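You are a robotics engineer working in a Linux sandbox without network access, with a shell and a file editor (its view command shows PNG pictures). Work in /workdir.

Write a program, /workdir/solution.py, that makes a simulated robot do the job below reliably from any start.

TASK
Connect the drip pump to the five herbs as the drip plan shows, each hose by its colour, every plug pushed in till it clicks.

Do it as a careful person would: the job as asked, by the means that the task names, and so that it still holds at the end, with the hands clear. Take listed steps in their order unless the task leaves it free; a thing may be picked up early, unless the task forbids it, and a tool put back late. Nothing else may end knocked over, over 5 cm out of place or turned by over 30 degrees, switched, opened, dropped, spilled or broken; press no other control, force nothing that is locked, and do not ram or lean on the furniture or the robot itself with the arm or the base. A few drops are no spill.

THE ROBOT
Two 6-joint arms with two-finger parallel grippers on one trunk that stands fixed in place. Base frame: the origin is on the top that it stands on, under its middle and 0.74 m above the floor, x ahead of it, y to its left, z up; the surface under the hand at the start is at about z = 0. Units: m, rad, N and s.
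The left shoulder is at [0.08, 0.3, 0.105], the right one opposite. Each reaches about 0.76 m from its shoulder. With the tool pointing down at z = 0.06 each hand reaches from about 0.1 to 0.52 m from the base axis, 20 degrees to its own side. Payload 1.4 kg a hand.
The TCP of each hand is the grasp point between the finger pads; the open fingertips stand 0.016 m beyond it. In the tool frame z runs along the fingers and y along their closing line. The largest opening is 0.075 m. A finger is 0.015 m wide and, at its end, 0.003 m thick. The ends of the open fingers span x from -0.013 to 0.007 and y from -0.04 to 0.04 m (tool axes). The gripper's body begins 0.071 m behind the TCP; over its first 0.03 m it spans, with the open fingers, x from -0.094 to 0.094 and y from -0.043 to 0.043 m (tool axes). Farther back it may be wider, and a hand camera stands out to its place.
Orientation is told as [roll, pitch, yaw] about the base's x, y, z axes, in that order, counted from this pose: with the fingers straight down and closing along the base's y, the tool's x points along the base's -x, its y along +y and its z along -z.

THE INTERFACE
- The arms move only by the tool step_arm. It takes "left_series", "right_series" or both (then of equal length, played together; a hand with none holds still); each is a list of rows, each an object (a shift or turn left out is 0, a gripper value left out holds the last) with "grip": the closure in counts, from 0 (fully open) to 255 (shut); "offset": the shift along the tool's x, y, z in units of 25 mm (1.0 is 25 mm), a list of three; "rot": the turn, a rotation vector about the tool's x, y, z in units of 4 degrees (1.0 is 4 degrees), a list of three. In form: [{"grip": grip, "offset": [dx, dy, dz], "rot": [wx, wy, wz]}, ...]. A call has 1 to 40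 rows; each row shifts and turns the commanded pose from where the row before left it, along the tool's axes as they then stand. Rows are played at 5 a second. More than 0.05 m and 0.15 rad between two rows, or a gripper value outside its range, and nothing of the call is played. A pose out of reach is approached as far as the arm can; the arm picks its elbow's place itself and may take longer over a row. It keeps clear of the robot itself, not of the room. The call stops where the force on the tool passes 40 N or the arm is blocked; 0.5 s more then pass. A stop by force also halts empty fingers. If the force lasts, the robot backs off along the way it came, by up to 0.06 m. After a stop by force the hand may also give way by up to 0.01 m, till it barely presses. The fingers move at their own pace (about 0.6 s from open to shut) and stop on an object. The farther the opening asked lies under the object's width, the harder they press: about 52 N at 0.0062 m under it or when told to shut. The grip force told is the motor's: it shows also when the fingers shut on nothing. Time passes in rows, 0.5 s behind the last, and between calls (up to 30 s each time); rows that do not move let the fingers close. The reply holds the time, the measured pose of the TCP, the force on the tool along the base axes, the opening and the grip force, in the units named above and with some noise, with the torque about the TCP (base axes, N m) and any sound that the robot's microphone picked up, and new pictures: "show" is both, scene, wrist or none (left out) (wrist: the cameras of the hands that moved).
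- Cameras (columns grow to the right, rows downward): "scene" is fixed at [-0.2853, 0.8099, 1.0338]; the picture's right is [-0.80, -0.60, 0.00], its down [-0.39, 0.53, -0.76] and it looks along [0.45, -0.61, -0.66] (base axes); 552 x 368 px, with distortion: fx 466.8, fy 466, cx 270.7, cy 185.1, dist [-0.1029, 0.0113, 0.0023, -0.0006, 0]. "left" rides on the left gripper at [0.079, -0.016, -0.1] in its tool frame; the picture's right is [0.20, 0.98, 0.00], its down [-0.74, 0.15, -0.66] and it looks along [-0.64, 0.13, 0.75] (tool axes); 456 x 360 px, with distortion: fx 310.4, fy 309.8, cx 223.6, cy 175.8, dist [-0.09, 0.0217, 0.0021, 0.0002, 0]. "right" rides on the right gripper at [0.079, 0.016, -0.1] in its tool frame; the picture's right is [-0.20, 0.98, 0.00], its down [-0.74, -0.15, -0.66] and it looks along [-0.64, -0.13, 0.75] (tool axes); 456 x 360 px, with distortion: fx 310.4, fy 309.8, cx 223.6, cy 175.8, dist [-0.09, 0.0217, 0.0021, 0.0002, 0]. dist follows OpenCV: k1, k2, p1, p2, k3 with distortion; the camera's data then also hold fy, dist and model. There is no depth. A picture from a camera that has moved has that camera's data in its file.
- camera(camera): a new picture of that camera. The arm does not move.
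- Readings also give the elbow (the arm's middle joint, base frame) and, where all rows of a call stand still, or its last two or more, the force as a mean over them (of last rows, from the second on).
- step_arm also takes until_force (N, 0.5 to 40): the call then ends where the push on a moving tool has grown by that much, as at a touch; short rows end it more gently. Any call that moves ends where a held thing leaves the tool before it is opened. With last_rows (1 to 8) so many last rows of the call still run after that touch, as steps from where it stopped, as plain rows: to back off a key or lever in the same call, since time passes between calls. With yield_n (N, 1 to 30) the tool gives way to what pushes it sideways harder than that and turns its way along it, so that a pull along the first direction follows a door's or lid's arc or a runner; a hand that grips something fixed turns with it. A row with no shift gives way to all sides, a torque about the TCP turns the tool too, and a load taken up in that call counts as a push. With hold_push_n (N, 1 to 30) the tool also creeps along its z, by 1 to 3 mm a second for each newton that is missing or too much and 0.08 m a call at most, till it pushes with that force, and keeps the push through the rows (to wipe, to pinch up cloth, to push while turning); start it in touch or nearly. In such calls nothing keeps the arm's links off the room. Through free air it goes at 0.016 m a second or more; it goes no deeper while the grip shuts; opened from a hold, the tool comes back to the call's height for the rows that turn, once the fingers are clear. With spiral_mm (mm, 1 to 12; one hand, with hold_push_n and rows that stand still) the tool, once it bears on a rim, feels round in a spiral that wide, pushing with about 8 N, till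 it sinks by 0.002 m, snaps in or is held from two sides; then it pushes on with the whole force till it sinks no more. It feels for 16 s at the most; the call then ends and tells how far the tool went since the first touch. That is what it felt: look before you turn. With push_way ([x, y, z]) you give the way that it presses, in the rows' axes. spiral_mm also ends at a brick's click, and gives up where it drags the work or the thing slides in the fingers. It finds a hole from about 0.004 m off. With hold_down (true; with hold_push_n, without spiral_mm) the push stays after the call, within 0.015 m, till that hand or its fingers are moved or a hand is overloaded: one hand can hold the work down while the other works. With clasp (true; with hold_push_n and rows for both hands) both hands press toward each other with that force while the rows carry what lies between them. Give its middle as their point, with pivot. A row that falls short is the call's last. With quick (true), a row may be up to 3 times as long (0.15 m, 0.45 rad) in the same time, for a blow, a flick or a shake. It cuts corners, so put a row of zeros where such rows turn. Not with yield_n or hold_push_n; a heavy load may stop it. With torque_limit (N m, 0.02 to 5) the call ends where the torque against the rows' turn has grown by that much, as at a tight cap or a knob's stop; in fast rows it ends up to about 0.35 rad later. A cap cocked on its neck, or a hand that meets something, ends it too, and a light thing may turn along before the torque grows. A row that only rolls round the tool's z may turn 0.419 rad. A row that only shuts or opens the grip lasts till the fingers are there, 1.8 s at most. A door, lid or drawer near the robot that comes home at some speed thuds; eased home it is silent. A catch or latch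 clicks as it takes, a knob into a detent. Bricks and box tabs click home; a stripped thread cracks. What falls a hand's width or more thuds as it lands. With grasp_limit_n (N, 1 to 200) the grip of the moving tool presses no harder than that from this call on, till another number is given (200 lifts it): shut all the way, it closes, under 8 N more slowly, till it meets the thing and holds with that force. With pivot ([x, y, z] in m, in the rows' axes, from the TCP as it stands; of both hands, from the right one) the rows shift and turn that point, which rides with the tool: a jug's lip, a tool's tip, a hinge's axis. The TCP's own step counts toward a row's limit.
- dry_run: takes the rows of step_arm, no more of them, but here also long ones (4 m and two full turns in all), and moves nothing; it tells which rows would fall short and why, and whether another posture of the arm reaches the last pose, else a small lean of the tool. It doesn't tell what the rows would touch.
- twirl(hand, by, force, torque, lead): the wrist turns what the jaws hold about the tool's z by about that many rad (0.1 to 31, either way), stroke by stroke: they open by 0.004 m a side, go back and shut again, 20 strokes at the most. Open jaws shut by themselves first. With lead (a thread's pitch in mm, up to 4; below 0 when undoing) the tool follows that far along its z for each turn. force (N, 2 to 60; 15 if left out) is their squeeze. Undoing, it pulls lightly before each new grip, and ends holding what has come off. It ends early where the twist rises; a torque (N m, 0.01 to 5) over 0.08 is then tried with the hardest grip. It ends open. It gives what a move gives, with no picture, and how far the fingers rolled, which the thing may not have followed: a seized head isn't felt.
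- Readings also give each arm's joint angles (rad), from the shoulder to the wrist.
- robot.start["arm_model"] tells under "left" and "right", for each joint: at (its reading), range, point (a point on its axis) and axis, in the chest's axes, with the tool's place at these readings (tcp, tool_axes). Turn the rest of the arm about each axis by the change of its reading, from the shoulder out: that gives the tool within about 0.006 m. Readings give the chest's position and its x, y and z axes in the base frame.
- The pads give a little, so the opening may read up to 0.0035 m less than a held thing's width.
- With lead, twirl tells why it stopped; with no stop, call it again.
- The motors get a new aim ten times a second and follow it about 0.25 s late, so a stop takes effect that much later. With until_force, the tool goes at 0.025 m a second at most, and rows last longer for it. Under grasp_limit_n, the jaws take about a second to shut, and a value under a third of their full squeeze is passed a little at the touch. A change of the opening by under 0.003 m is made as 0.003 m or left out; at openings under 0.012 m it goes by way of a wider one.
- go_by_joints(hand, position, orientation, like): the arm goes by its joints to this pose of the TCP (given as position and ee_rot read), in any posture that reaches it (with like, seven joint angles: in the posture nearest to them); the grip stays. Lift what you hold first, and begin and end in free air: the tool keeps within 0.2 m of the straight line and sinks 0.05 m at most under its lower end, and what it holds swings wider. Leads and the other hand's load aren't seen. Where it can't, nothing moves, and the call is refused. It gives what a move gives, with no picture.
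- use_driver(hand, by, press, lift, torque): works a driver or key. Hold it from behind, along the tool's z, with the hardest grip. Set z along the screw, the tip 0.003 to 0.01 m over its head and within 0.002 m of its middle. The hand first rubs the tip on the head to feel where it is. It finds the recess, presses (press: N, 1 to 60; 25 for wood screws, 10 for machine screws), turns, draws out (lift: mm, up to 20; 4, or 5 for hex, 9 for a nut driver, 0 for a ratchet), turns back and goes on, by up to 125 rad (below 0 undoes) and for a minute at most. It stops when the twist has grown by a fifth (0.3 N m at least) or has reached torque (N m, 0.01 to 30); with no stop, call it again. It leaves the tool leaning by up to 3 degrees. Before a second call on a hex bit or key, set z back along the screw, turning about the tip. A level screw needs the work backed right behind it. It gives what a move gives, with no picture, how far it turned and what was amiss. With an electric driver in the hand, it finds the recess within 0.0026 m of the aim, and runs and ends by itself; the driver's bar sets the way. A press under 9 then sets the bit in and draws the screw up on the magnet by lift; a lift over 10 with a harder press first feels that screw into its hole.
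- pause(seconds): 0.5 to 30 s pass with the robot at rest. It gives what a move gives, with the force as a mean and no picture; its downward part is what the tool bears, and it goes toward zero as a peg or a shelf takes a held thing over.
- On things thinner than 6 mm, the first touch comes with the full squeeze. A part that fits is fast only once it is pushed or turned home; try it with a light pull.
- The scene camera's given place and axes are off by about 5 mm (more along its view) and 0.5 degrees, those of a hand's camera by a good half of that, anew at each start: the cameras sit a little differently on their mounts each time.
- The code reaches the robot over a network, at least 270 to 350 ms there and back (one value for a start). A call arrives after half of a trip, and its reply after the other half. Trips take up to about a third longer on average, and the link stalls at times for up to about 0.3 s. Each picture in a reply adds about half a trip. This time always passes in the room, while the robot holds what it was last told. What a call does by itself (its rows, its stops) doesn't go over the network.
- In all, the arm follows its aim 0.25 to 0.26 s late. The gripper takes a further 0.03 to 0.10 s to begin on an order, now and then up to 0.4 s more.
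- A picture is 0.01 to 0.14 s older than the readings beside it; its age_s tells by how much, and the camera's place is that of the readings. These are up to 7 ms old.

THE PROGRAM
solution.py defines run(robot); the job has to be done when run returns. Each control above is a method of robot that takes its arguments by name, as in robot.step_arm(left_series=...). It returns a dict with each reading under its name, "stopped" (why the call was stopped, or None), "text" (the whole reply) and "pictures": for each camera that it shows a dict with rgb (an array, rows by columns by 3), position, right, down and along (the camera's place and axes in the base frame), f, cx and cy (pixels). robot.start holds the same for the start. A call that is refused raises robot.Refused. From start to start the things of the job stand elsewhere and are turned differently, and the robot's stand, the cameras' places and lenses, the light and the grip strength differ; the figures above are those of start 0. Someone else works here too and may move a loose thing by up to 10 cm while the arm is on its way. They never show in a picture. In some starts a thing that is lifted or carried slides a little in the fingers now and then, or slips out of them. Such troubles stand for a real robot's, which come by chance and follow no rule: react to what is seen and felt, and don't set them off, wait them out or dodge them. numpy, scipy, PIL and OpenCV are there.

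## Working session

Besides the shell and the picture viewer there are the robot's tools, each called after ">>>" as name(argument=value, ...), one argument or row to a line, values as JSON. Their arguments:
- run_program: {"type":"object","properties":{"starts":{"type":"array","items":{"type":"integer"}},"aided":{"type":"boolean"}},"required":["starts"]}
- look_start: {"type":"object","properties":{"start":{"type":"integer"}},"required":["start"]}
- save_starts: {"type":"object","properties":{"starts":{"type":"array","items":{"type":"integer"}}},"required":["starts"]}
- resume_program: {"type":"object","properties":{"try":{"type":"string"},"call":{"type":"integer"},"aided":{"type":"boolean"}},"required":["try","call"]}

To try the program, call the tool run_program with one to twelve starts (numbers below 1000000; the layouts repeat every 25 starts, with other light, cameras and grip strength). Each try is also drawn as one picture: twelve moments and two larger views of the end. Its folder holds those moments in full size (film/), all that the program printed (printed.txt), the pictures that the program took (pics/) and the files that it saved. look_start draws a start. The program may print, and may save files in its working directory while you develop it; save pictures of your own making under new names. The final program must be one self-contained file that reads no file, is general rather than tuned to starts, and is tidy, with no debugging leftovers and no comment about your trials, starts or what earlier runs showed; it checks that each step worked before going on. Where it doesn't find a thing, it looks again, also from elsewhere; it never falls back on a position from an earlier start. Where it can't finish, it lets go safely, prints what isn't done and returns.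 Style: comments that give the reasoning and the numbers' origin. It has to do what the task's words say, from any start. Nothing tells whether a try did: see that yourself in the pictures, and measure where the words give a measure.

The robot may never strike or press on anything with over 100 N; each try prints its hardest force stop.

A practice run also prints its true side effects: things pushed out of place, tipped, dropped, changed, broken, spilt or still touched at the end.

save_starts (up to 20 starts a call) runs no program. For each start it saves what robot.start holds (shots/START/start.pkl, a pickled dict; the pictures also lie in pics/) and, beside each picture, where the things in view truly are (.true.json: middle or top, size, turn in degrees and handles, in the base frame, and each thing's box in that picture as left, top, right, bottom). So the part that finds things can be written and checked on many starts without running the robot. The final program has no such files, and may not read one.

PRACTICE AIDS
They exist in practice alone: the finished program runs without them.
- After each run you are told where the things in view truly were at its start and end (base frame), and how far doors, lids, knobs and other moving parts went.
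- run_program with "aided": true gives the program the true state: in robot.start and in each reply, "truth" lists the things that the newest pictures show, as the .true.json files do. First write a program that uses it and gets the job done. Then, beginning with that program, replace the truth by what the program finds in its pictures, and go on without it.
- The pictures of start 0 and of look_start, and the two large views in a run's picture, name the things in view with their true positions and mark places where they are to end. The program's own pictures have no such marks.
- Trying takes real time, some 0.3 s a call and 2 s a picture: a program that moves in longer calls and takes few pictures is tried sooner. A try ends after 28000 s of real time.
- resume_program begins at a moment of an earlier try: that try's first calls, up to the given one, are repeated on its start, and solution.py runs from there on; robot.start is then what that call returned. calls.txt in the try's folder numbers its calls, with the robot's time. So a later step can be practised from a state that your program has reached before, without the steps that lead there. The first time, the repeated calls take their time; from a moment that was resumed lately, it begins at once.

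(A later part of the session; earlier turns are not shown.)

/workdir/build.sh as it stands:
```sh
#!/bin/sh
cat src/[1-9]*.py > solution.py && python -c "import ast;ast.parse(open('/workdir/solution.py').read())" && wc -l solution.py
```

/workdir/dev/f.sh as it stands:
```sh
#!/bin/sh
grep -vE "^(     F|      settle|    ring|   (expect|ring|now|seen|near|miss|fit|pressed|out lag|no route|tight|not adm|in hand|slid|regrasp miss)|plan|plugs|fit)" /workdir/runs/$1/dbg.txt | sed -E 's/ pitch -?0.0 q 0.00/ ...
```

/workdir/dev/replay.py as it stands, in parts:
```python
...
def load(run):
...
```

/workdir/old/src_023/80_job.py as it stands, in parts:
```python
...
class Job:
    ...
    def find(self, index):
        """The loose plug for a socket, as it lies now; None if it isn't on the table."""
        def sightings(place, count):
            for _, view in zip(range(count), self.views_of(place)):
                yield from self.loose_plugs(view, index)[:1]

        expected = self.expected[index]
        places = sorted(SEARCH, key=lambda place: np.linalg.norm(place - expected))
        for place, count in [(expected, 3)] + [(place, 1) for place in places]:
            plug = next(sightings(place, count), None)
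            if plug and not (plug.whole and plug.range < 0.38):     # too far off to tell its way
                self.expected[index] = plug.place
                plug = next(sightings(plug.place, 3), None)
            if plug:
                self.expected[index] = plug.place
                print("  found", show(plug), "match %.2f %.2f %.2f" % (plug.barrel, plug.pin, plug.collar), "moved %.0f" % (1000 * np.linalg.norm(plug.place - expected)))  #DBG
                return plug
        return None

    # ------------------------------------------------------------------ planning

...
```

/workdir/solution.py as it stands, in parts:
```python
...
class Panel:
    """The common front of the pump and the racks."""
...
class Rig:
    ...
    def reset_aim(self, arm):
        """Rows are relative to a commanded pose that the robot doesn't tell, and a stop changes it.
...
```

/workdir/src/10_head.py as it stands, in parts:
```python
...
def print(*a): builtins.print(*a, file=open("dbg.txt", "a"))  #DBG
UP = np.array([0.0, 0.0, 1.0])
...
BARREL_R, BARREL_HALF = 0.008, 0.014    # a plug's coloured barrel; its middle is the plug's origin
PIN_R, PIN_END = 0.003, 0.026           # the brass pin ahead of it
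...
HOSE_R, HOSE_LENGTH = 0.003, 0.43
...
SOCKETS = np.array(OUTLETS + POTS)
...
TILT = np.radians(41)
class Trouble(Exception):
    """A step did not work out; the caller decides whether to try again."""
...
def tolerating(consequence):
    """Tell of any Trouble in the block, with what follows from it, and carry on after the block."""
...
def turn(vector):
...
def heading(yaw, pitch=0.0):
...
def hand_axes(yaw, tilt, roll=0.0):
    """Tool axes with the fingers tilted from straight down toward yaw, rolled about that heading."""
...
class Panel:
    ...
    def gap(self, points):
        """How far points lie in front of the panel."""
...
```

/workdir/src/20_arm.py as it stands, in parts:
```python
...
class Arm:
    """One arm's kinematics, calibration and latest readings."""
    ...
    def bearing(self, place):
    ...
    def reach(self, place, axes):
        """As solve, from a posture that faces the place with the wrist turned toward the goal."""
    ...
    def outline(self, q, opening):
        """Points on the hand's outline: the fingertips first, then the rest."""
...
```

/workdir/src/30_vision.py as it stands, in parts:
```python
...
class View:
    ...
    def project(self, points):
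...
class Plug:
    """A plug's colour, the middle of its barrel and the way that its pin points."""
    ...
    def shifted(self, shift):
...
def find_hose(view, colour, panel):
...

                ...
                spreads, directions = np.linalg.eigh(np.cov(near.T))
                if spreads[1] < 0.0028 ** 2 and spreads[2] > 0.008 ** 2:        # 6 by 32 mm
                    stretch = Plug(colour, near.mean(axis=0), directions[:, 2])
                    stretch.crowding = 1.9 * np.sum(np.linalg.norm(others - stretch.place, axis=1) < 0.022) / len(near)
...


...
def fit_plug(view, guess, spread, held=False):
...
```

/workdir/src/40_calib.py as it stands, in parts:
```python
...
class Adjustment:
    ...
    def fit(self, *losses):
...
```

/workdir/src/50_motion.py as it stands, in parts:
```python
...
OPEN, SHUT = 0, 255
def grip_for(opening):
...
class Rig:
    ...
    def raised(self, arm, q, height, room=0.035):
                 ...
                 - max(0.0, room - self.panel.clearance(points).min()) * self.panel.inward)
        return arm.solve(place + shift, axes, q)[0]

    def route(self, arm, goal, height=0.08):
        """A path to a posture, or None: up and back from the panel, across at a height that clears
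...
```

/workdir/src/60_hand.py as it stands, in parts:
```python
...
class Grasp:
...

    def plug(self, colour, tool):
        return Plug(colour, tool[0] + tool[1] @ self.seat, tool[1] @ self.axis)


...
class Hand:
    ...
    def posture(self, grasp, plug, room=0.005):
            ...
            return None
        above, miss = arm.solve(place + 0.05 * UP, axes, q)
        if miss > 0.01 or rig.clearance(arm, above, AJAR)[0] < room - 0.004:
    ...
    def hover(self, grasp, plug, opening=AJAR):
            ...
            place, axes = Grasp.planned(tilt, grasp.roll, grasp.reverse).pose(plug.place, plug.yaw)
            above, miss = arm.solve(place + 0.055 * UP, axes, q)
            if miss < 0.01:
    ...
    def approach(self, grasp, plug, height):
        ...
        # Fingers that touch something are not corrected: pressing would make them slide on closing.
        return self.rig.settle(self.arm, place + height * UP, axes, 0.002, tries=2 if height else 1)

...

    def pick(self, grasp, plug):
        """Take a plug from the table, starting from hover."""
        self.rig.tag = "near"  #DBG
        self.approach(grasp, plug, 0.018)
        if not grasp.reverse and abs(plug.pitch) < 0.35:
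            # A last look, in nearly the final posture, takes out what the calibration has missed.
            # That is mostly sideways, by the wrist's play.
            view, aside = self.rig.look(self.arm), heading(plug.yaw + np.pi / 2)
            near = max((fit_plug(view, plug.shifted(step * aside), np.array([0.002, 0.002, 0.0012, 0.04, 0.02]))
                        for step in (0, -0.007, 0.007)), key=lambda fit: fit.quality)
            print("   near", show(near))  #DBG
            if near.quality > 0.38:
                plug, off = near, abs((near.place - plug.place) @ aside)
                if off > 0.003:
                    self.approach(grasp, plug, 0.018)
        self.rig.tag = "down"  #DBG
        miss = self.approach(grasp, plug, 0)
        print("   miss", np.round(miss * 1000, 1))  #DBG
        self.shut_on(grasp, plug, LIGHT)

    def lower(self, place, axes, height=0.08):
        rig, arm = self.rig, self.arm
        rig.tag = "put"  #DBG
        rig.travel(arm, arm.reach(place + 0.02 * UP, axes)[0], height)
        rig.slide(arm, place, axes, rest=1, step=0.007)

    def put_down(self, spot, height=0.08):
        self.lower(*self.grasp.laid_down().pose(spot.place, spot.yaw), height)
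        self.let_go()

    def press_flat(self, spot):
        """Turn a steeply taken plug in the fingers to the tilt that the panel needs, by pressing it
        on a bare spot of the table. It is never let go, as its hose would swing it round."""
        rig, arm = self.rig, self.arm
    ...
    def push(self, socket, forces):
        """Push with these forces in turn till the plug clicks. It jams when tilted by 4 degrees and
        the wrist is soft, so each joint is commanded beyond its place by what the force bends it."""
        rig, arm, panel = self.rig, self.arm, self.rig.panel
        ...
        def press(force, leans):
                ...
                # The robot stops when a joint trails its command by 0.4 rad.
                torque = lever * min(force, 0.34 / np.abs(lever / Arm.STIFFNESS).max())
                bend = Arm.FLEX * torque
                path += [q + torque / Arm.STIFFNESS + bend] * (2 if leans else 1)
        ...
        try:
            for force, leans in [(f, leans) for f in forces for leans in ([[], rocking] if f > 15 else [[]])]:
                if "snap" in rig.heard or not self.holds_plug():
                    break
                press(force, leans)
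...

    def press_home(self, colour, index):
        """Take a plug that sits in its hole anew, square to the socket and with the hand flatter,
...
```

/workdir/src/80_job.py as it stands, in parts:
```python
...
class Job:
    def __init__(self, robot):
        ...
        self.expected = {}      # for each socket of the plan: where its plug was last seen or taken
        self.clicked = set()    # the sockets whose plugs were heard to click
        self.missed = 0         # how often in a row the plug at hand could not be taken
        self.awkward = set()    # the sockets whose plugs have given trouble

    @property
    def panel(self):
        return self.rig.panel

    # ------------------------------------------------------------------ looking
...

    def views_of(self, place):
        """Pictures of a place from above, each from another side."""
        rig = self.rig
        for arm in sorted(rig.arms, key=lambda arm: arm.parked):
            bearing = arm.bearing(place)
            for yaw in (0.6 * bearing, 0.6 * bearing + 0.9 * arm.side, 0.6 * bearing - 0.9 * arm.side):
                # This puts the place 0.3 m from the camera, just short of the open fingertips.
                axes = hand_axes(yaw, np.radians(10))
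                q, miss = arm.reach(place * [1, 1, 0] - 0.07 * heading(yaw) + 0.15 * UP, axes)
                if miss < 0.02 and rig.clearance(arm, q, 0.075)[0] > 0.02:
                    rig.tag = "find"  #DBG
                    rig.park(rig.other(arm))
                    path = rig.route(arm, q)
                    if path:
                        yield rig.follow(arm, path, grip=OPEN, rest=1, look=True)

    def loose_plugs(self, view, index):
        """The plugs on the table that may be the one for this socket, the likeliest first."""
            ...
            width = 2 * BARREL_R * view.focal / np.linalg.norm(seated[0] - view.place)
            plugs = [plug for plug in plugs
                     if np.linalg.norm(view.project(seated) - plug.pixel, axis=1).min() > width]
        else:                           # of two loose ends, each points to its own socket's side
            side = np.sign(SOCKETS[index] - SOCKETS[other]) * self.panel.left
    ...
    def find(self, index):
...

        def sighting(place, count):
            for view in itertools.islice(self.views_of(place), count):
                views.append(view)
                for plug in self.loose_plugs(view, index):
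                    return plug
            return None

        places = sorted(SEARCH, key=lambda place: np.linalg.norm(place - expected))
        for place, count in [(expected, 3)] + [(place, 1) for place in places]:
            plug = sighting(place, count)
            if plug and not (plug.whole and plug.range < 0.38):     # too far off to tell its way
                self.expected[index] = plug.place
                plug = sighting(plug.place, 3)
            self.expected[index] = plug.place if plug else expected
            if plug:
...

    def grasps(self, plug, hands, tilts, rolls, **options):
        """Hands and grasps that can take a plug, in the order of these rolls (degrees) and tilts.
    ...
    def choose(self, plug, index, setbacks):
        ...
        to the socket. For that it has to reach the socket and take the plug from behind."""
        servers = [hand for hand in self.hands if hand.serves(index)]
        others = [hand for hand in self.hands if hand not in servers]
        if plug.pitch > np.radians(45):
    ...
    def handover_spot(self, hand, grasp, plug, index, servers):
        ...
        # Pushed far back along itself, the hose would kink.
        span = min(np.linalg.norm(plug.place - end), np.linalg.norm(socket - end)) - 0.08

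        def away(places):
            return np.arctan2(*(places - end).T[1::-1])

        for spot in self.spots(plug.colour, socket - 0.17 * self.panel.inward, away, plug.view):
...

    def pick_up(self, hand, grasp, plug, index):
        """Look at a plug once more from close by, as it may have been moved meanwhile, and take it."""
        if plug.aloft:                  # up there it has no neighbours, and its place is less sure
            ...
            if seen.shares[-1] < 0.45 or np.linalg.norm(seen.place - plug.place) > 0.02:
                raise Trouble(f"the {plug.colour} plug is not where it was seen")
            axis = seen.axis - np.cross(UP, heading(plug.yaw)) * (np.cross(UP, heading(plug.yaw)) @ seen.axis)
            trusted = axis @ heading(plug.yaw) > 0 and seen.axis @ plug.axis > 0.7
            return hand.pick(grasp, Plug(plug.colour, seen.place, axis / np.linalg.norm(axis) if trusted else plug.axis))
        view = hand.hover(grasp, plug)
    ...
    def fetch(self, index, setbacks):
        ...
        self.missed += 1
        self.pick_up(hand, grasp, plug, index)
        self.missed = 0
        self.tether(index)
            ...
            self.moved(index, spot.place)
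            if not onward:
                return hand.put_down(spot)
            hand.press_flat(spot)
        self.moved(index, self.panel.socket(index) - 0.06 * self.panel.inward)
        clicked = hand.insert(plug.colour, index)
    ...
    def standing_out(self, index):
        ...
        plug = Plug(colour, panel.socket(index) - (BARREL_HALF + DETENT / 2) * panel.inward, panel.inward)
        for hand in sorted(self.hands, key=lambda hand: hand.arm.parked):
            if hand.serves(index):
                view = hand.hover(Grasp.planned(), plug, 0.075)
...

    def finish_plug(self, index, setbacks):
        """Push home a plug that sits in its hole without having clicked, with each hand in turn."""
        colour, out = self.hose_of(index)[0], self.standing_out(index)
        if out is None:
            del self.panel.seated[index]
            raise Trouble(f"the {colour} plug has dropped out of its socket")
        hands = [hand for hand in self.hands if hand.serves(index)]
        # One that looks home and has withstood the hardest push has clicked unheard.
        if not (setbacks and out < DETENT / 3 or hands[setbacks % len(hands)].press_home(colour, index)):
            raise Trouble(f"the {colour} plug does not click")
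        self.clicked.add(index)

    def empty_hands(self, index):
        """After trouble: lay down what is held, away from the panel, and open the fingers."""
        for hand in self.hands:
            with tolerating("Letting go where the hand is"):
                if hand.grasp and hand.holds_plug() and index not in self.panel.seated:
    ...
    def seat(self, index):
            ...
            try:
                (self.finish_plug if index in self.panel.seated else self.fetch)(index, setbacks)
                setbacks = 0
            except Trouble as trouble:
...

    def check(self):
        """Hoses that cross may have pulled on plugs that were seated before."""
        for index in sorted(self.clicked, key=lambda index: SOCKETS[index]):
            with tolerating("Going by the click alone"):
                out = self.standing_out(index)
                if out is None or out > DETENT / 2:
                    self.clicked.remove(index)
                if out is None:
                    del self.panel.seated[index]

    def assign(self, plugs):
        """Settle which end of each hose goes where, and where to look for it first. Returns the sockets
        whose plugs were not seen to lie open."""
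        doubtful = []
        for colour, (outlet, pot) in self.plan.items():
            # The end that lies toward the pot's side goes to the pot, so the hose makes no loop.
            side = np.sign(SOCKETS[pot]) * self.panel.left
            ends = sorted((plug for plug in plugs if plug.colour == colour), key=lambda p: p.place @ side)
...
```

```bash
cd /workdir && python3 - <<'EOF'
import re
def sub(path, old, new):
    s=open(path).read(); assert s.count(old)==1, (path, s.count(old), old[:60]); open(path,'w').write(s.replace(old,new))

# 1 raised
sub('src/50_motion.py','''        return arm.solve(place + shift, axes, q)[0]

    def route''','''        q = arm.solve(place + shift, axes, q)[0]
        for _ in range(10):             # a stretched arm can only rise from the shoulder
            if arm.outline(q, 0.03)[:, 2].min() > height - 0.015:
                break
            q[1] -= 0.02
        return q

    def route''')

# 7 hose width
sub('src/30_vision.py','''                if spreads[1] < 0.0028 ** 2 and spreads[2] > 0.008 ** 2:        # 6 by 32 mm
''','''                # It is 6 by 32 mm; the seam between a red and a green hose is a thinner yellow line.
                if 0.001 ** 2 < spreads[1] < 0.0028 ** 2 and spreads[2] > 0.008 ** 2:
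''')

H='src/60_hand.py'
# 4 rolled approach
sub(H,'''    def plug(self, colour, tool):''','''    def up(self, yaw):
        """The way to come at a plug of this heading so that it passes between the fingers."""
        return turn(yaw * UP) @ turn([self.roll, 0, 0]) @ UP

    def plug(self, colour, tool):''')
sub(H,'above, miss = arm.solve(place + 0.05 * UP, axes, q)','above, miss = arm.solve(place + 0.05 * grasp.up(plug.yaw), axes, q)')
sub(H,'above, miss = arm.solve(place + 0.055 * UP, axes, q)','above, miss = arm.solve(place + 0.055 * grasp.up(plug.yaw), axes, q)')
sub(H,'return self.rig.settle(self.arm, place + height * UP, axes, 0.002, tries=2 if height else 1)','return self.rig.settle(self.arm, place + height * grasp.up(plug.yaw), axes, 0.002, tries=2 if height else 1)')
s=open(H).read()
a=s.index('    def pick(self, grasp, plug):'); b=s.index('    def lower(')
s=s[:a]+'''    def pick(self, grasp, plug):
        """Take a plug from the table, starting from hover."""
        self.rig.tag = "near"  #DBG
        self.approach(grasp, plug, 0.018)
        # A last look, in nearly the final posture, takes out what the calibration has missed.
        # That is mostly sideways, by the wrist's play.
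        for _ in range(0 if grasp.reverse or abs(plug.pitch) > 0.35 else 2):
            view, aside = self.rig.look(self.arm), heading(plug.yaw + np.pi / 2)
            near = max((fit_plug(view, plug.shifted(step * aside), np.array([0.002, 0.002, 0.0012, 0.04, 0.02]))
                        for step in (0, -0.007, 0.007)), key=lambda fit: fit.quality)
            print("   near", show(near))  #DBG
            off = abs((near.place - plug.place) @ aside)
            if near.quality < (0.38 if off < 0.005 else 0.3):       # far aside, a finger hides part of it
                break
            plug = near
            if off < 0.003:
                break
            self.approach(grasp, plug, 0.018)
        self.rig.tag = "down"  #DBG
        miss = self.approach(grasp, plug, 0)
        print("   miss", np.round(miss * 1000, 1))  #DBG
        if miss[2] < -0.006:            # friction leaves half of that at most
            self.let_go()
            raise Trouble(f"something keeps the fingers off the {plug.colour} plug")
        self.shut_on(grasp, plug, LIGHT)
        # A hose that lies over the pin would ride along and be pinched at the socket. So the plug is
        # first drawn back to where the fingers came down, which is known to be free.
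        back = plug.shifted(-0.03 * heading(plug.yaw))
        if not (grasp.reverse or plug.aloft) and self.posture(grasp, back, room=0.0) is not None:
            self.rig.tag = "back"  #DBG
            self.rig.slide(self.arm, *grasp.pose(back.place + 0.006 * UP, back.yaw), step=0.012)

'''+s[b:]
a=s.index('    def press_home(self, colour, index):')
s=s[:a]+'''    def take_seated(self, colour, index):
        """Take a plug that sits in its hole anew, square to the socket and with the hand flatter,
        which shortens the wrist's lever by a quarter. Returns the socket's place."""
        rig, arm, panel = self.rig, self.arm, self.rig.panel
        socket = self.sockets.get(index, panel.socket(index))
        plug = Plug(colour, socket - (BARREL_HALF + DETENT) * panel.inward, panel.inward)
        grasp = Grasp.planned(FLATTEST, depth=0.007)
        place, axes = grasp.pose(plug.place, plug.yaw)
        rig.tag = "regrasp"  #DBG
        if self.grasp:
            self.grasp = None
            rig.follow(arm, [], grip=grip_for(AJAR), rest=1)
        else:
            rig.travel(arm, arm.reach(place + 0.03 * UP, axes)[0], grip=grip_for(AJAR))
            rig.settle(arm, place + 0.018 * UP, axes, 0.002, tries=2)
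        miss = rig.settle(arm, place, axes, 0.0012)
        print("   regrasp miss", np.round(miss * 1000, 1))  #DBG
        rig.look(arm)  #DBG
        self.shut_on(grasp, plug, FULL)
        rig.heard = ""
        return socket

    def press_home(self, colour, index):
        """Push hard on a plug that sits in its hole. Returns whether it clicked."""
        self.push(self.take_seated(colour, index), (5, 11, 17, 22, 26, 30))
        self.let_go()
        return "snap" in self.rig.heard

    def pull_out(self, colour, index):
        self.push(self.take_seated(colour, index), (-5, -11, -17, -22, -26))

'''
open(H,'w').write(s)
sub(H,'''        """Push with these forces in turn till the plug clicks. It jams when tilted by 4 degrees and
        the wrist is soft, so each joint is commanded beyond its place by what the force bends it."""''','''        """Push with these forces in turn till the plug clicks, or pull till it is out. It jams when tilted
        by 4 degrees and the wrist is soft, so each joint is commanded beyond its place by what the force
        bends it."""''')
sub(H,'''                torque = lever * min(force, 0.34 / np.abs(lever / Arm.STIFFNESS).max())
''','''                utmost = 0.34 / np.abs(lever / Arm.STIFFNESS).max()
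                torque = lever * np.clip(force, -utmost, utmost)
''')
sub(H,'''([[], rocking] if f > 15 else [[]])]:
                if "snap" in rig.heard or not self.holds_plug():
''','''([[], rocking] if abs(f) > 15 else [[]])]:
                out = force < 0 and panel.gap(self.grasp.plug(None, arm.pose).place) > PIN_END + 0.004
                if out or "snap" in rig.heard or not self.holds_plug():
''')

J='src/80_job.py'
s=open(J).read()
a=s.index('    def views_of('); b=s.index('    def loose_plugs(')
s=s[:a]+'''    def views_of(self, place):
        """Pictures of a place from above, each from another side."""
        rig = self.rig
        # In the tool's frame the place is to lie 0.3 m from the camera, just short of the open fingertips.
        # Next to an arm's foot it takes a slanting view by the other arm, if need be from farther off.
        for tilt, ahead in ((10, [-0.043, 0, 0.16]), (35, [-0.043, 0, 0.16]), (35, [-0.099, 0, 0.28])):
            for arm, swing in itertools.product(sorted(rig.arms, key=lambda arm: arm.parked), (0, 0.9, -0.9)):
                axes = hand_axes(0.6 * arm.bearing(place) + swing * arm.side, np.radians(tilt))
                q, miss = arm.reach(place * [1, 1, 0] - axes @ ahead, axes)
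                if miss < 0.02 and rig.clearance(arm, q, 0.075)[0] > 0.02:
                    rig.tag = "find"  #DBG
                    rig.park(rig.other(arm))
                    path = rig.route(arm, q)
                    if path:
                        yield rig.follow(arm, path, grip=OPEN, rest=1, look=True)

'''+s[b:]
open(J,'w').write(s)
sub(J,'''            plugs = [plug for plug in plugs
                     if np.linalg.norm(view.project(seated) - plug.pixel, axis=1).min() > width]
''','''            plugs = [plug for plug in plugs if np.linalg.norm(plug.place - seated[1]) < HOSE_LENGTH + 0.07
                     and np.linalg.norm(view.project(seated) - plug.pixel, axis=1).min() > width]
''')
sub(J,'''        def sighting(place, count):
            for view in itertools.islice(self.views_of(place), count):
                views.append(view)
                for plug in self.loose_plugs(view, index):
                    return plug
            return None
''','''        def sightings(place, count):
            for view in itertools.islice(self.views_of(place), count):
                views.append(view)
                yield from self.loose_plugs(view, index)[:1]

        def clarity(plug):
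            """Above 0 if both of its ends show, and from near enough to tell which is which."""
            return min(plug.pin, plug.collar) - (0.2 if plug.whole and plug.range < 0.38 else 1.2)
''')
sub(J,'''            plug = sighting(place, count)
            if plug and not (plug.whole and plug.range < 0.38):     # too far off to tell its way
                self.expected[index] = plug.place
                plug = sighting(plug.place, 3)
''','''            plug = next(sightings(place, count), None)
            if plug and clarity(plug) < 0:
                self.expected[index] = plug.place
                seen = [plug] if clarity(plug) >= -0.2 else []      # from afar it may be something else
                for again in sightings(plug.place, 3):
                    seen.append(again)
                    if clarity(again) > 0:
                        break
                print("   unclear", np.round([clarity(p) for p in [plug] + seen], 2), [round(np.degrees(p.yaw)) for p in seen])  #DBG
                plug = max(seen, key=clarity, default=None)
''')
# 9 kink
sub(J,'''        self.awkward = set()    # the sockets whose plugs have given trouble
''','''        self.awkward = set()    # the sockets whose plugs have given trouble
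        self.handed = set()     # the sockets whose plugs have been laid down for another hand
''')
sub(J,'''        def away(places):
            return np.arctan2(*(places - end).T[1::-1])
''','''        # If it has been let go before, it shows by how much a kink in the hose changes that.
        kink = plug.yaw - np.arctan2(*(plug.place - end)[1::-1]) if index in self.handed else 0.0

        def away(places):
            return np.arctan2(*(places - end).T[1::-1]) + kink
''')
sub(J,'''np.linalg.norm(socket - end)) - 0.08

        # If''','''np.linalg.norm(socket - end)) - 0.08
        # If''')
sub(J,'''            if not onward:
                return hand.put_down(spot)
''','''            if not onward:
                self.handed.add(index)
                return hand.put_down(spot)
''')
# 8 pitched flat pick
sub(J,'''    def pick_up(self, hand, grasp, plug, index):
        """Look at a plug once more from close by, as it may have been moved meanwhile, and take it."""''','''    def look_closely(self, hand, grasp, plug, index):
        """Go above a plug and measure it once more, as it may have been moved meanwhile."""''')
sub(J,'''            return hand.pick(grasp, Plug(plug.colour, seen.place, axis / np.linalg.norm(axis) if trusted else plug.axis))''','''            return Plug(plug.colour, seen.place, axis / np.linalg.norm(axis) if trusted else plug.axis)''')
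sub(J,'''            raise Trouble(f"the {plug.colour} plug is not where it was seen")
        hand.pick(grasp, plug)
''','''            raise Trouble(f"the {plug.colour} plug is not where it was seen")
        return plug
''')
sub(J,'''        self.pick_up(hand, grasp, plug, index)
''','''        plug = self.look_closely(hand, grasp, plug, index)
        flatter = Grasp.planned(TILT + np.clip(plug.pitch, 0, 0.12))        # its nose may lie on a hose
        hand.pick(grasp if spot or hand.posture(flatter, plug) is None else flatter, plug)
''')
s=open(J).read()
a=s.index('    def finish_plug('); b=s.index('    def empty_hands(')
s=s[:a]+'''    def finish_plug(self, index, setbacks):
        """Push home a plug that sits in its hole without having clicked, with the other hand if that
        reaches. If it withstands this too, something is caught under it, and it is taken out again."""
        colour = self.hose_of(index)[0]
        if self.standing_out(index) is None:
            del self.panel.seated[index]
            raise Trouble(f"the {colour} plug has dropped out of its socket")
        if setbacks % 2:
            self.servers(index)[0].pull_out(colour, index)
            del self.panel.seated[index]
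            raise Trouble(f"the {colour} plug has to go in anew")
        if not self.servers(index)[-1].press_home(colour, index):
            raise Trouble(f"the {colour} plug does not click")
        self.clicked.add(index)

'''+s[b:]
a=s.index('    def check(self):'); b=s.index('    def assign(')
s=s[:a]+'''    def check(self):
        """Hoses that cross may have pulled on plugs that were seated before."""
        for index in sorted(self.clicked, key=lambda index: SOCKETS[index]):
            with tolerating("Going by the click alone"):
                out = self.standing_out(index)
                # Seated plugs measure up to 1 mm. One that has only crept back doesn't click anew.
                if out is not None and out > 0.0013:
                    print("  crept back")  #DBG
                    self.servers(index)[0].press_home(self.hose_of(index)[0], index)
                    out = self.standing_out(index)
                if out is None or out > DETENT / 2:
                    self.clicked.remove(index)
                if out is None:
                    del self.panel.seated[index]
            self.empty_hands(index)

'''+s[b:]
open(J,'w').write(s)
sub(J,'''    def grasps(self, plug, hands''','''    def servers(self, index):
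        """The hands that can push a plug into this socket, the one that is at work first."""
        return sorted((hand for hand in self.hands if hand.serves(index)), key=lambda hand: hand.arm.parked)

    def grasps(self, plug, hands''')
sub(J,'''        servers = [hand for hand in self.hands if hand.serves(index)]
''','''        servers = self.servers(index)
''')
s=open(J).read()
a=s.index('        for hand in sorted(self.hands, key=lambda hand: hand.arm.parked):\n            if hand.serves(index):'); b=s.index('        return None\n\n    def finish_plug')
body=s[a:b].splitlines(True)[2:]
s=s[:a]+'        for hand in self.servers(index):\n'+''.join(l[4:] for l in body)+s[b:]
open(J,'w').write(s)
EOF
./build.sh && python3 -c "import solution" && grep -h "   miss" runs/028_*/dbg.txt | sed 's/[][]//g' | awk '{print $4}' | sort -n | head -14 | tr '\n' ' '; sed -n '/def standing_out/,/def finish_plug/p' src/80_job.py
```

```text
2015 solution.py
-12.7 -8.2 -6.7 -6.7 -6.3 -5.9 -5.8 -5.5 -5. -4.6 -4.6 -4.5 -4. -3.9     def standing_out(self, index):
        """Look at a socket: how far its plug is short of home, or None if it holds no such plug."""
        panel, colour = self.panel, self.hose_of(index)[0]
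        plug = Plug(colour, panel.socket(index) - (BARREL_HALF + DETENT / 2) * panel.inward, panel.inward)
        for hand in self.servers(index):
            view = hand.hover(Grasp.planned(), plug, 0.075)
            self.rig.log[-1]["tag"] = "check"  #DBG
            seen = fit_plug(view, plug, np.array([0.002, 0.002, 0.0004, 0.02, 0.01]))
            share = PlugPatch(view, colour, seen.place).match(seen.place, seen.axis)[0]
            print("  check", index, show(seen), "out %.1f share %.2f" % ((panel.gap(seen.place) - BARREL_HALF) * 1000, share), hand.truth(view, seen))  #DBG
            ring = fit_sockets(view, panel, panel.socket(index)[None], np.array([0.002, 0.002, 0.001]))[1]
            print("    ring q %.2f" % ring)  #DBG
            # A bare ring shows 0.7 of its edges or more, one with a plug in it about 0.3.
            if ring < 0.6 and (seen.quality > 0.5 or seen.quality > 0.35 and share > 0.5):
                return panel.gap(seen.place) - BARREL_HALF
        return None

    def finish_plug(self, index, setbacks):
```

```bash
cd /workdir && for f in runs/028_*/dbg.txt; do awk -v f=$f '/  take /{t=$0} /^   miss/{s=$0; gsub(/[][]/,"",s); split(s,a," "); if(a[4]<-4.4){print f, substr(t,1,100); print "     ",$0; n=3; next}} n>0{print "        ",substr($0,1,120); n--}' $f; done
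```

```text
runs/028_start50/dbg.txt   take left seat [-1.3  0.  16. ] tilt 41.0 skew 0.0 roll 0 onward None t 973
         miss [ -4.7   9.5 -12.7]
            gap 0.0
         Trying again: the fingers did not close on the white plug alone.
           found white [ 208. -157.    8.] yaw -82 pitch 0.0 q 0.00 match 0.85 0.57 0.59 moved 32
runs/028_start50/dbg.txt   take left seat [ 1.3  0.  19. ] tilt 41.0 skew 0.0 roll -22 hand over yellow [ 180. -315.    8.] y
         miss [-1.7  3.  -5. ]
            gap 0.0
         Trying again: the fingers did not close on the yellow plug alone.
            not admitted find
runs/028_start54/dbg.txt   take left seat [-1.3  0.  13.4] tilt 22.0 skew -0.0 roll 0 rev hand over blue [270. 360.   8.] yaw
         miss [ 0.7 -1.8 -5.9]
            expect  seat [-0.8  0.  19.4] tilt 21.7 skew 0.0 roll 0 rev gap 0.0153
           found blue [268. 374.   8.] yaw 93 pitch 0.0 q 0.00 match 0.90 0.40 0.55 moved 14
           take left seat [-1.3  0.  16. ] tilt 41.0 skew 0.0 roll 0 onward None t 274
runs/028_start54/dbg.txt   take right seat [-1.3  0.  16. ] tilt 41.0 skew 0.0 roll 0 onward None t 555
         miss [ 0.5 -4.9 -4.6]
            expect  seat [ 6.8  0.  15.1] tilt 44.5 skew 0.0 roll 0 gap 0.0151
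            in hand seat [ 8.5 -0.5 10.9] tilt 44.7 skew 0.3 roll 0 q 0.46 turned 2.1 q 0.47 ERR [ 2.  0. -1.] pitch -2.3
            ring [ 0.1 -0.3 -0.7] q 0.59
runs/028_start57/dbg.txt   take right seat [-1.3  0.  16. ] tilt 41.0 skew 0.0 roll 0 onward None t 770
         miss [-0.2 -4.7 -6.7]
            expect  seat [ 8.8  0.  16.4] tilt 45.0 skew 0.0 roll 0 gap 0.0157
            in hand seat [ 8.5 -0.2 10.4] tilt 45.2 skew 0.4 roll 0 q 0.45 turned 0.3 q 0.46 ERR [-1.  1.  1.] pitch -3.3
            ring [ 0.4 -0.1 -0.1] q 0.68
runs/028_start57/dbg.txt   take left seat [-1.3  0.  16. ] tilt 41.0 skew 0.0 roll 0 onward None t 940
         miss [-2.6  2.4 -5.5]
            gap 0.0
         Trying again: the fingers did not close on the white plug alone.
           found white [ 294. -165.    8.] yaw -65 pitch 0.0 q 0.00 match 0.85 0.33 0.68 moved 32
runs/028_start57/dbg.txt   take right seat [-0.3  0.  13.6] tilt 7.3 skew -0.0 roll -12 rev hand over yellow [ 300. -315.    
         miss [ 1.8  2.5 -6.3]
            expect  seat [-3.3  0.  19.3] tilt 6.4 skew 0.0 roll 0 rev gap 0.0155
           found yellow [ 302. -316.    8.] yaw -75 pitch 0.0 q 0.00 match 0.92 0.68 0.34 moved 2
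           take right seat [-1.3  0.  16. ] tilt 41.0 skew 0.0 roll 0 onward None t 1097
runs/028_start61/dbg.txt   take right seat [-1.3  0.  16. ] tilt 41.0 skew 0.0 roll 0 onward None t 385
         miss [-5.5 -3.2 -5.8]
            gap 0.0
         Trying again: the fingers did not close on the green plug alone.
           found green [317. 142.   8.] yaw 73 pitch 0.0 q 0.00 match 0.87 0.56 0.69 moved 31
runs/028_start64/dbg.txt   take right seat [ 0.7  0.  18.5] tilt 22.0 skew 0.0 roll -30 onward yellow [ 210. -345.    8.] yaw
         miss [ 5.7  3.2 -6.7]
            gap 0.0
         Trying again: the fingers did not close on the yellow plug alone.
           found yellow [ 147. -316.    8.] yaw -81 pitch 0.0 q 0.00 match 0.90 0.53 0.51 moved 10
runs/028_start64/dbg.txt   take right seat [ 0.2  0.  17.2] tilt 22.0 skew 0.0 roll -22 onward yellow [ 210. -345.    8.] yaw
         miss [ 5.7  1.4 -8.2]
         Trying again: the right arm stopped in row 1 (right hand): the force on the tool passed its limit at 53 N (the readings 
         The hand could not be lifted: the right arm fell short of its goal.
           found yellow [ 142. -318.    8.] yaw -82 pitch 0.0 q 0.00 match 0.90 0.55 0.63 moved 5
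runs/028_start69/dbg.txt   take right seat [-1.3  0.  13.4] tilt 22.0 skew -0.0 roll 0 rev hand over green [ 300. -435.    8.
         miss [ 3.   1.8 -4.5]
            expect  seat [-0.3  0.  17.7] tilt 21.9 skew 0.0 roll 0 rev gap 0.0152
           found green [ 298. -446.    8.] yaw -106 pitch 0.0 q 0.00 match 0.89 0.67 0.46 moved 11
           take right seat [-0.4  0.  15.8] tilt 22.0 skew 0.0 roll 0 onward green [ 270. -435.    8.] yaw -90 pitch 0.0 q 0.00 t
runs/028_start69/dbg.txt   take right seat [-1.3  0.  16. ] tilt 41.0 skew 0.0 roll 0 onward None t 583
         miss [-2.7 -1.8 -4.6]
            expect  seat [ 5.8  0.  16.2] tilt 42.1 skew 0.0 roll 0 gap 0.0155
            in hand seat [ 9.   1.3 13.9] tilt 41.9 skew -0.5 roll 0 q 0.46 turned 2.2 q 0.47 ERR [-5.  2.  2.] pitch -2.9
            ring [ 0.2  0.2 -0.2] q 0.59
```

```bash
cd /workdir && python3 - <<'EOF'
def sub(path, old, new):
    s=open(path).read(); assert s.count(old)==1, (path, s.count(old), old[:60]); open(path,'w').write(s.replace(old,new))
sub('src/60_hand.py','if miss[2] < -0.006:            # friction leaves half of that at most','if miss[2] < -0.007:            # a finger stands on the barrel, and closing would jam it')
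J='src/80_job.py'
sub(J,'''    def finish_plug(self, index, setbacks):''','''    def finish_plug(self, index):''')
sub(J,'''        if setbacks % 2:
            self.servers(index)[0].pull_out''','''        if index in self.stubborn:
            self.stubborn.remove(index)
            self.servers(index)[0].pull_out''')
sub(J,'''            raise Trouble(f"the {colour} plug does not click")''','''            self.stubborn.add(index)
            raise Trouble(f"the {colour} plug does not click")''')
sub(J,'''                (self.finish_plug if index in self.panel.seated else self.fetch)(index, setbacks)
''','''                if index in self.panel.seated:
                    self.finish_plug(index)
                else:
                    self.fetch(index, setbacks)
''')
sub(J,'''        self.clicked = set()    # the sockets whose plugs were heard to click
        self.missed = 0         # how often in a row the plug at hand could not be taken
        self.awkward = set()    # the sockets whose plugs have given trouble
        self.handed = set()     # the sockets whose plugs have been laid down for another hand
''','''        self.missed = 0         # how often in a row the plug at hand could not be taken
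        # The sockets whose plugs ...
        self.clicked = set()    # were heard to click
        self.awkward = set()    # have given trouble
        self.handed = set()     # have been laid down to be taken anew
        self.stubborn = set()   # have withstood the hardest push
''')
EOF
./build.sh && cat > dev/harness.py <<'EOF'
# usage: harness.py RUN CALL 'code' : solution.py that takes over the state of a try at that call
import sys, pickle, numpy as np, subprocess, textwrap
run, call, code = sys.argv[1], int(sys.argv[2]), sys.argv[3]
start, log = pickle.load(open(f'/workdir/runs/{run}/log.pkl','rb')); r = log[call-1]
subprocess.run(['./build.sh'], cwd='/workdir')
L=lambda a: np.asarray(a).tolist()
open('/workdir/solution.py','a').write(f'''

def connect(self):
    rig = self.rig
    for arm, c, t in zip(rig.arms, {L(r['cals'])}, {L(r['tabs'])}):
        arm.calibration, arm.table_colour = np.array(c), np.array(t)
        rig.reset_aim(arm)
    rig.panel = Panel(*{L(r['panel'])})
    self.plan = dict(blue=(0,5), yellow=(1,8), red=(2,6), white=(3,7), green=(4,9))
    global PATIENCE
    PATIENCE = rig.reply["time"] + 1500
    for i in range(10): self.expected[i] = self.panel.socket(i) - 0.06 * self.panel.inward
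    def done(*indices):
        for i in indices: self.panel.seated[i] = self.hose_of(i)[0]; self.clicked.add(i)
{textwrap.indent(code, "    ")}
Job.connect = connect
_run = run
def run(robot):
    robot.start.setdefault("arm_model", {start['arm_model']!r})
    _run(robot)
''')
EOF
tail -2 runs/028_start71/calls.txt | cut -c1-150; python3 -c "
import pickle; s,l=pickle.load(open('runs/028_start71/log.pkl','rb')); print(len(l), l[-1]['time'])"; grep -n "^plan" runs/028_start71/dbg.txt | cut -c1-400
```

```text
2022 solution.py
740 1471.3 s dry_run
741 1474.4 s step_arm
546 1474.4
3:plan [(np.int32(280), np.int32(60), np.int32(264), np.int32(38))] [(np.int32(220), np.int32(197), np.int32(127), np.int32(27)), (np.int32(467), np.int32(202), np.int32(128), np.int32(27))] ['blue', 'yellow', 'red', 'white', 'green'] ['blue', 'red', 'white', 'yellow', 'green', None]
```

```bash
cd /workdir && sed -i 's/r = log\[call-1\]/r = log[-1]/' dev/harness.py && python3 dev/harness.py 028_start71 741 'done(*range(10))
self.clicked.remove(3); self.stubborn.add(3)
self.seat(3)
for i in (5, 9):
    self.clicked.remove(i); self.stubborn.add(i)
    self.seat(i)
self.check()' && python3 -c "import solution"
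```

```text
2022 solution.py
```

>>> resume_program(
  try="028_start71",
  call=741,
  aided=true,
)

```text
start 71: the program ran to its end; ended at 2155 s after 311 calls; force stops 2, the hardest at 64 N; side effects: none; picture: runs/029_start71/film.png
truly, at the start (base frame, m): blue hose middle [0.268, -0.098, 0.004]; blue plug middle [0.265, 0.137, 0.008], turned 43.0 degrees; blue plug middle [0.271, -0.332, 0.008], turned 40.0 degrees; yellow hose middle [0.188, -0.164, 0.004]; yellow plug middle [0.192, 0.071, 0.008], turned 31.0 degrees; yellow plug middle [0.185, -0.398, 0.008], turned 49.0 degrees; red hose middle [0.332, -0.171, 0.006]; red plug middle [0.419, 0.046, 0.008], turned 159.0 degrees; red plug middle [0.275, -0.398, 0.008], turned -9.0 degrees; white hose middle [0.361, 0.012, 0.004]; white plug middle [0.333, 0.245, 0.008], turned 43.0 degrees; white plug middle [0.389, -0.221, 0.008], turned 30.0 degrees; green hose middle [0.406, -0.132, 0.004]; green plug middle [0.404, -0.367, 0.008], turned 49.0 degrees
truly, at the end (base frame, m): blue hose middle [0.27, 0.152, 0.015]; blue plug middle [0.419, 0.28, 0.05], turned -57.0 degrees; blue plug middle [0.234, -0.065, 0.008], turned -176.0 degrees; yellow hose middle [0.152, -0.162, 0.004]; yellow plug middle [0.177, 0.069, 0.008], turned -11.0 degrees; yellow plug middle [0.184, -0.391, 0.008], turned 19.0 degrees; red hose middle [0.252, 0.054, 0.019]; red plug middle [0.419, 0.18, 0.05], turned 89.0 degrees; red plug middle [0.156, -0.153, 0.008], turned -18.0 degrees; white hose middle [0.314, -0.043, 0.025]; white plug middle [0.419, 0.08, 0.05], turned -47.0 degrees; white plug middle [0.419, -0.14, 0.05], turned -47.0 degrees; green hose middle [0.351, -0.245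, 0.041]; green plug middle [0.419, -0.18, 0.049], turned -80.0 degrees; green plug middle [0.419, -0.38, 0.049], turned 90.0 degrees
clicked [3, 4, 5, 6, 7, 9] seated [3, 4, 5, 6, 7, 9] t 2155
```

```bash
cd /workdir && dev/f.sh 029_start71 | head -90; echo; dev/f.sh 028_start71 | grep -E "^socket|^All|^Not"; ls runs/029_start71; tail -5 runs/029_start71/printed.txt
```

```text
socket 3 white t 1517
 check 3 white [ 419. -135. 50.] yaw 1 pitch -0.2 q 0.84 out -0.5 share 0.76 ERR [ 6. 6. -1.] pitch 0.8
Trying again: the white plug has to go in anew.
 unclear [-1.2 0.13] [-100]
 found white [ 192. -249. 8.] yaw -100 match 0.80 0.45 0.33 moved 191
 located white [ 192. -251. 10.] yaw 111 pitch 21.8 q 0.00 [0.73 0.7 0.64] ERR [1. 4. 4.] pitch 21.8
 take right tilt 22.0 roll 0 onward white [ 210. -255. 8.] yaw 75 t 1593
Trying again: the white plug sits badly in the fingers.
 found white [ 239. -254. 8.] yaw -160 match 0.83 0.54 0.45 moved 159
 located white [ 238. -250. 12.] yaw -159 pitch -1.1 q 0.00 [0.8 0.77 0.8 ] ERR [2. 4. 4.] pitch -1.1
 take right tilt 7.3 roll 0 rev hand over white [ 255. -120. 8.] yaw -120 t 1663
 found white [ 242. -137. 8.] yaw -129 match 0.90 0.42 0.26 moved 21
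 located white [ 238. -138. 14.] yaw -123 pitch -12.8 q 0.00 [0.84 0.87 0.71] ERR [-0. 4. 4.] pitch -1.8
 take left tilt 9.2 roll 0 onward white [ 210. -135. 8.] yaw -120 t 1712
 spiral None tip [ 0.1 -3.4 -7.8] [ 0.7 -2. -9.1]
 spiral sank tip [4.9 1.4 3.1] [2.9 0.3 0.4]
socket 5 blue t 1813
 check 5 blue [412. 287. 50.] yaw 1 pitch -0.1 q 0.19 out 1.9 share 0.00 ERR [ 42. -77. 42.] pitch -0.1
Trying again: the blue plug has dropped out of its socket.
 found blue [369. 368. 8.] yaw 66 match 0.87 0.35 0.29 moved 92
 located blue [368. 368. 7.] yaw 66 pitch -5.0 q 0.00 [0.85 0.87 0.88] ERR [-4. 7. -1.] pitch -5.0
 take left tilt 41.0 roll 0 onward blue [345. 375. 8.] yaw 45 t 1833
 spiral None tip [ 0.6 -2.3 -8.2] [ 2.1 -2.3 2.5]
 spiral None tip [12. 2.6 -2.3] [ 4.5 -0.6 -0.7]
socket 9 green t 1939
 check 9 green [ 422. -373. 50.] yaw -0 pitch -1.0 q 0.60 out -0.9 share 0.93 ERR [ 5. 7. -0.] pitch -2.0
The push ended early: the right arm stopped in row 4 (right hand): the force on the tool passed its limit at 64 N (the readings ar
Trying again: the green plug has to go in anew.
 found green [ 324. -469. 8.] yaw -92 match 0.85 0.49 0.33 moved 111
 located green [ 324. -469. 8.] yaw -90 pitch -4.2 q 0.00 [0.86 0.89 0.85] ERR [ 6. 5. -0.] pitch -4.2
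 take right tilt 22.0 roll 0 onward green [ 300. -465. 8.] yaw -90 t 1992
 spiral sank tip [ 8.4 -0.4 -1.7] heard: snap [9.8 0.2 2.9]
 check 9 green [ 421. -374. 50.] yaw -0 pitch -0.8 q 0.61 out -0.5 share 0.93 ERR [4. 6. 1.] pitch -2.8
 check 8 yellow [ 418. -274. 50.] yaw -0 pitch -0.0 q 0.17 out 2.0 share 0.00 ERR [236. 117. 42.] pitch -0.0
 check 4 green [ 419. -174. 50.] yaw -0 pitch -0.8 q 0.63 out -0.1 share 0.95 ERR [2. 6. 1.] pitch -2.8
 check 3 white [ 420. -134. 50.] yaw -0 pitch -0.2 q 0.72 out -1.8 share 0.78 ERR [3. 6. 0.] pitch -0.2
 check 2 red [415. -94. 50.] yaw 0 pitch 0.5 q 0.32 out 3.2 share 0.00 ERR [261. 59. 42.] pitch 0.5
 check 2 red [416. -92. 50.] yaw 1 pitch 0.7 q 0.32 out 1.7 share 0.00 ERR [262. 61. 42.] pitch 0.7
 check 1 yellow [415. -55. 50.] yaw 2 pitch 0.4 q 0.36 out 2.9 share 0.00 ERR [ 240. -124. 42.] pitch 0.4
 check 1 yellow [409. -53. 50.] yaw -1 pitch -0.3 q 0.34 out 8.5 share 0.00 ERR [ 234. -122. 42.] pitch -0.3
 check 0 blue [415. -13. 50.] yaw 0 pitch 0.2 q 0.17 out 2.6 share 0.00 ERR [183. 52. 42.] pitch 0.2
 check 0 blue [414. -14. 50.] yaw 0 pitch 0.5 q 0.20 out 3.5 share 0.00 ERR [182. 51. 42.] pitch 0.5
 check 7 white [417. 85. 50.] yaw 1 pitch -0.3 q 0.72 out -0.3 share 0.91 ERR [-0. 5. 0.] pitch -1.3
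 check 6 red [412. 186. 50.] yaw 2 pitch -0.1 q 0.63 out 3.3 share 0.94 ERR [-2. 6. 0.] pitch -1.1
 crept back
 check 6 red [416. 186. 50.] yaw 0 pitch -0.1 q 0.60 out -0.4 share 0.94 ERR [-1. 6. 0.] pitch -1.1
 check 5 blue [415. 287. 50.] yaw 0 pitch -0.1 q 0.65 out -1.1 share 0.92 ERR [-1. 7. 0.] pitch -0.1
Not done: the blue hose has not clicked in at outlet 1.
Not done: the yellow hose has not clicked in at outlet 2.
Not done: the yellow hose has not clicked in at pot 4 from the left.
Not done: the red hose has not clicked in at outlet 3.

socket 9 green t 364
socket 4 green t 467
socket 7 white t 585
socket 3 white t 674
socket 6 red t 847
socket 2 red t 1058
socket 5 blue t 1114
socket 0 blue t 1267
socket 8 yellow t 1322
socket 1 yellow t 1370
All five hoses are connected as the plan shows.
calls.txt
dbg.txt
film
film.png
log.pkl
pics
printed.txt
solution.py
clicked [3, 4, 5, 6, 7, 9] seated [3, 4, 5, 6, 7, 9] t 2155
```

```bash
cd /workdir && grep -nE -A14 "regrasp miss" runs/029_start71/dbg.txt | cut -c1-260 | head -50; grep -n "force stop\|passed its limit" runs/029_start71/dbg.txt | cut -c1-300; cat dev/trace.py
```

```text
5:   regrasp miss [-1.1  0.2  0.3]
6-   expect  seat [-2.   0.  15.7] tilt 55.1 skew 0.0 roll 0 gap 0.0145
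7-     F -5  tip [ 4.5 -2.5  0.9] twist [-0.3 -0.3 -0.2] F [ 4. -7.  3.]  [0.1 0.1 0.1]
8-     F -11  tip [-13.   -4.8  -9.3] twist [ 1.9  3.3 -2. ] F [-2.  6. -0.]  [-0.7 -1.2  0.9]
9-     F 2  tip [-11.8  -2.9 -11.8] twist [-0.  -0.7  0.8] F [ 2. -7. -0.]  [-0.6 -0.9  0.6]
10-Trying again: the white plug has to go in anew.
11-   unclear [-1.2   0.13] [-100]
12-  found white [ 192. -249.    8.] yaw -100 pitch 0.0 q 0.00 match 0.80 0.45 0.33 moved 191
13-   not admitted find
14-   not admitted find
15-   not admitted find
16-   not admitted find
17-  located white [ 192. -251.   10.] yaw 111 pitch 21.8 q 0.00 [0.73 0.7  0.64] ERR [1. 4. 4.] pitch 21.8
18-  take right seat [-1.3  0.  13.4] tilt 22.0 skew 0.0 roll 0 onward white [ 210. -255.    8.] yaw 75 pitch 0.0 q 0.00 t 1593
19-   seen aloft white [ 193. -244.   14.] yaw -91 pitch -19.7 q 0.00 [0.85 0.62 0.66 0.47] ERR [2. 5. 5.] pitch -19.7
--
94:   regrasp miss [-0.6 -0.7 -0.5]
95-   expect  seat [ 0.1  0.  16.9] tilt 55.1 skew 0.0 roll 0 gap 0.0145
96-     F -5  tip [ 7.3  2.  -0.1] twist [-0.3 -0.4 -0.1] F [11. -4. -0.]  [0.1 0.2 0. ]
97-     F -11  tip [ 6.4  3.2 -1.4] twist [-0.7 -0.2 -0.3] F [14. -5.  0.]  [0.4 0.3 0.1]
98-     F -17  tip [ 4.4  2.2 -1.6] twist [-0.6  0.1 -0.5] F [15. -3.  0.]  [0.6 0.2 0.3]
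99-     F -17 rock tip [-43.2  18.5 -45. ] twist [ 4.3 12.  -0.4] F [-3.  1. -0.] heard: pop [-1.1 -3.4  0.5]
100-The push ended early: the right arm stopped in row 4 (right hand): the force on the tool passed its limit at 64 N (the readings are from after the stop); the commanded pose is now the measured one.
101-Trying again: the green plug has to go in anew.
102-  found green [ 324. -469.    8.] yaw -92 pitch 0.0 q 0.00 match 0.85 0.49 0.33 moved 111
103-  located green [ 324. -469.    8.] yaw -90 pitch -4.2 q 0.00 [0.86 0.89 0.85] ERR [ 6.  5. -0.] pitch -4.2
104-  take right seat [-0.4  0.  15.8] tilt 22.0 skew 0.0 roll 0 onward green [ 300. -465.    8.] yaw -90 pitch 0.0 q 0.00 t 1992
105-   seen ['green [ 324. -469.    8.] yaw -92 pitch 0.0 q 0.00']
106-   fit  green [ 324. -469.    8.] yaw -92 pitch -1.2 q 0.56 ERR [6. 4. 0.] pitch -1.2
107-   near green [ 324. -470.    8.] yaw -92 pitch -1.7 q 0.57
108-   miss [ 2.2 -0.5  0.2]
--
142:   regrasp miss [ 0.7 -0.2  0.3]
143-   expect  seat [-2.8  0.  17. ] tilt 54.8 skew 0.0 roll 0 gap 0.0145
144-     F 5  tip [ 7.9  2.1 -0.9] twist [0.  0.4 0. ] F [-18.   0.   5.]  [-0.  -0.2 -0. ]
145-     F 11  tip [ 8.3  2.6 -2.1] twist [-0.6  0.8 -0.5] F [-29.  -0.  11.]  [ 0.2 -0.5  0.2]
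146-     F 17  tip [ 8.1  2.  -1.6] twist [-0.5  0.6 -0.6] F [-24.  -1.  11.]  [ 0.4 -0.7  0.4]
147-     F 17 rock tip [11.8  1.6  0.8] twist [-0.3 -1.2 -0.6] F [-19.   1.  -4.] heard: snap [ 0.5 -0.2  0.7]
148-     F 2  tip [11.8  1.2 -0.3] twist [ 0.1  0.  -0.2] F [-14.   2.   6.] heard: snap [ 0.5 -0.2  0.8]
149-  check 6 red [416. 186.  50.] yaw 0 pitch -0.1 q 0.60 out -0.4 share 0.94 ERR [-1.  6.  0.] pitch -1.1
150-    ring q 0.32
151-  check 5 blue [415. 287.  50.] yaw 0 pitch -0.1 q 0.65 out -1.1 share 0.92 ERR [-1.  7.  0.] pitch -0.1
152-    ring q 0.33
153-Not done: the blue hose has not clicked in at outlet 1.
154-Not done: the yellow hose has not clicked in at outlet 2.
155-Not done: the yellow hose has not clicked in at pot 4 from the left.
156-Not done: the red hose has not clicked in at outlet 3.
100:The push ended early: the right arm stopped in row 4 (right hand): the force on the tool passed its limit at 64 N (the readings are from after the stop); the commanded pose is now the measured one.
exec(open('/workdir/dev/replay.py').read())
import sys
run=sys.argv[1]; t0=float(sys.argv[2]); t1=float(sys.argv[3])
start,log=load(run)
arms=[Arm(start,n) for n in ('left','right')]
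prev=None
for i,r in enumerate(log):
    if t0<=r['time']<=t1:
        s=f"{i} t{r['time']:.0f} {r['tag']:7s}"
        for k,a in enumerate(arms):
            a.note(r); a.calibration=r['cals'][k]
            if prev is None or np.abs(np.subtract(prev[a.name+'_joint angles'],r[a.name+'_joint angles'])).max()>0.003 or abs(prev[a.name+'_finger_gap']-a.opening)>0.002:
                aim=r['aims'][k]; p,ax=a.pose
                s+=f" {a.name[0]} {np.round(p*1000).astype(int)} q{np.round(a.q,2)} lag {np.linalg.norm(aim[0]-a.read[0])*1000:.0f}mm {np.degrees(np.linalg.norm(turn_vector(aim[1]@a.read[1].T))):.0f}d g{a.opening*1000:.0f} F{np.round(r[a.name+'_ft_force']).astype(int)}"
        extra=[l for l in r['text'].splitlines() if not l.startswith(('left_','right_','time','chest','picture'))]
        print(s, (' | '.join(extra))[:int(sys.argv[4]) if len(sys.argv)>4 else 150])
    prev=r
```

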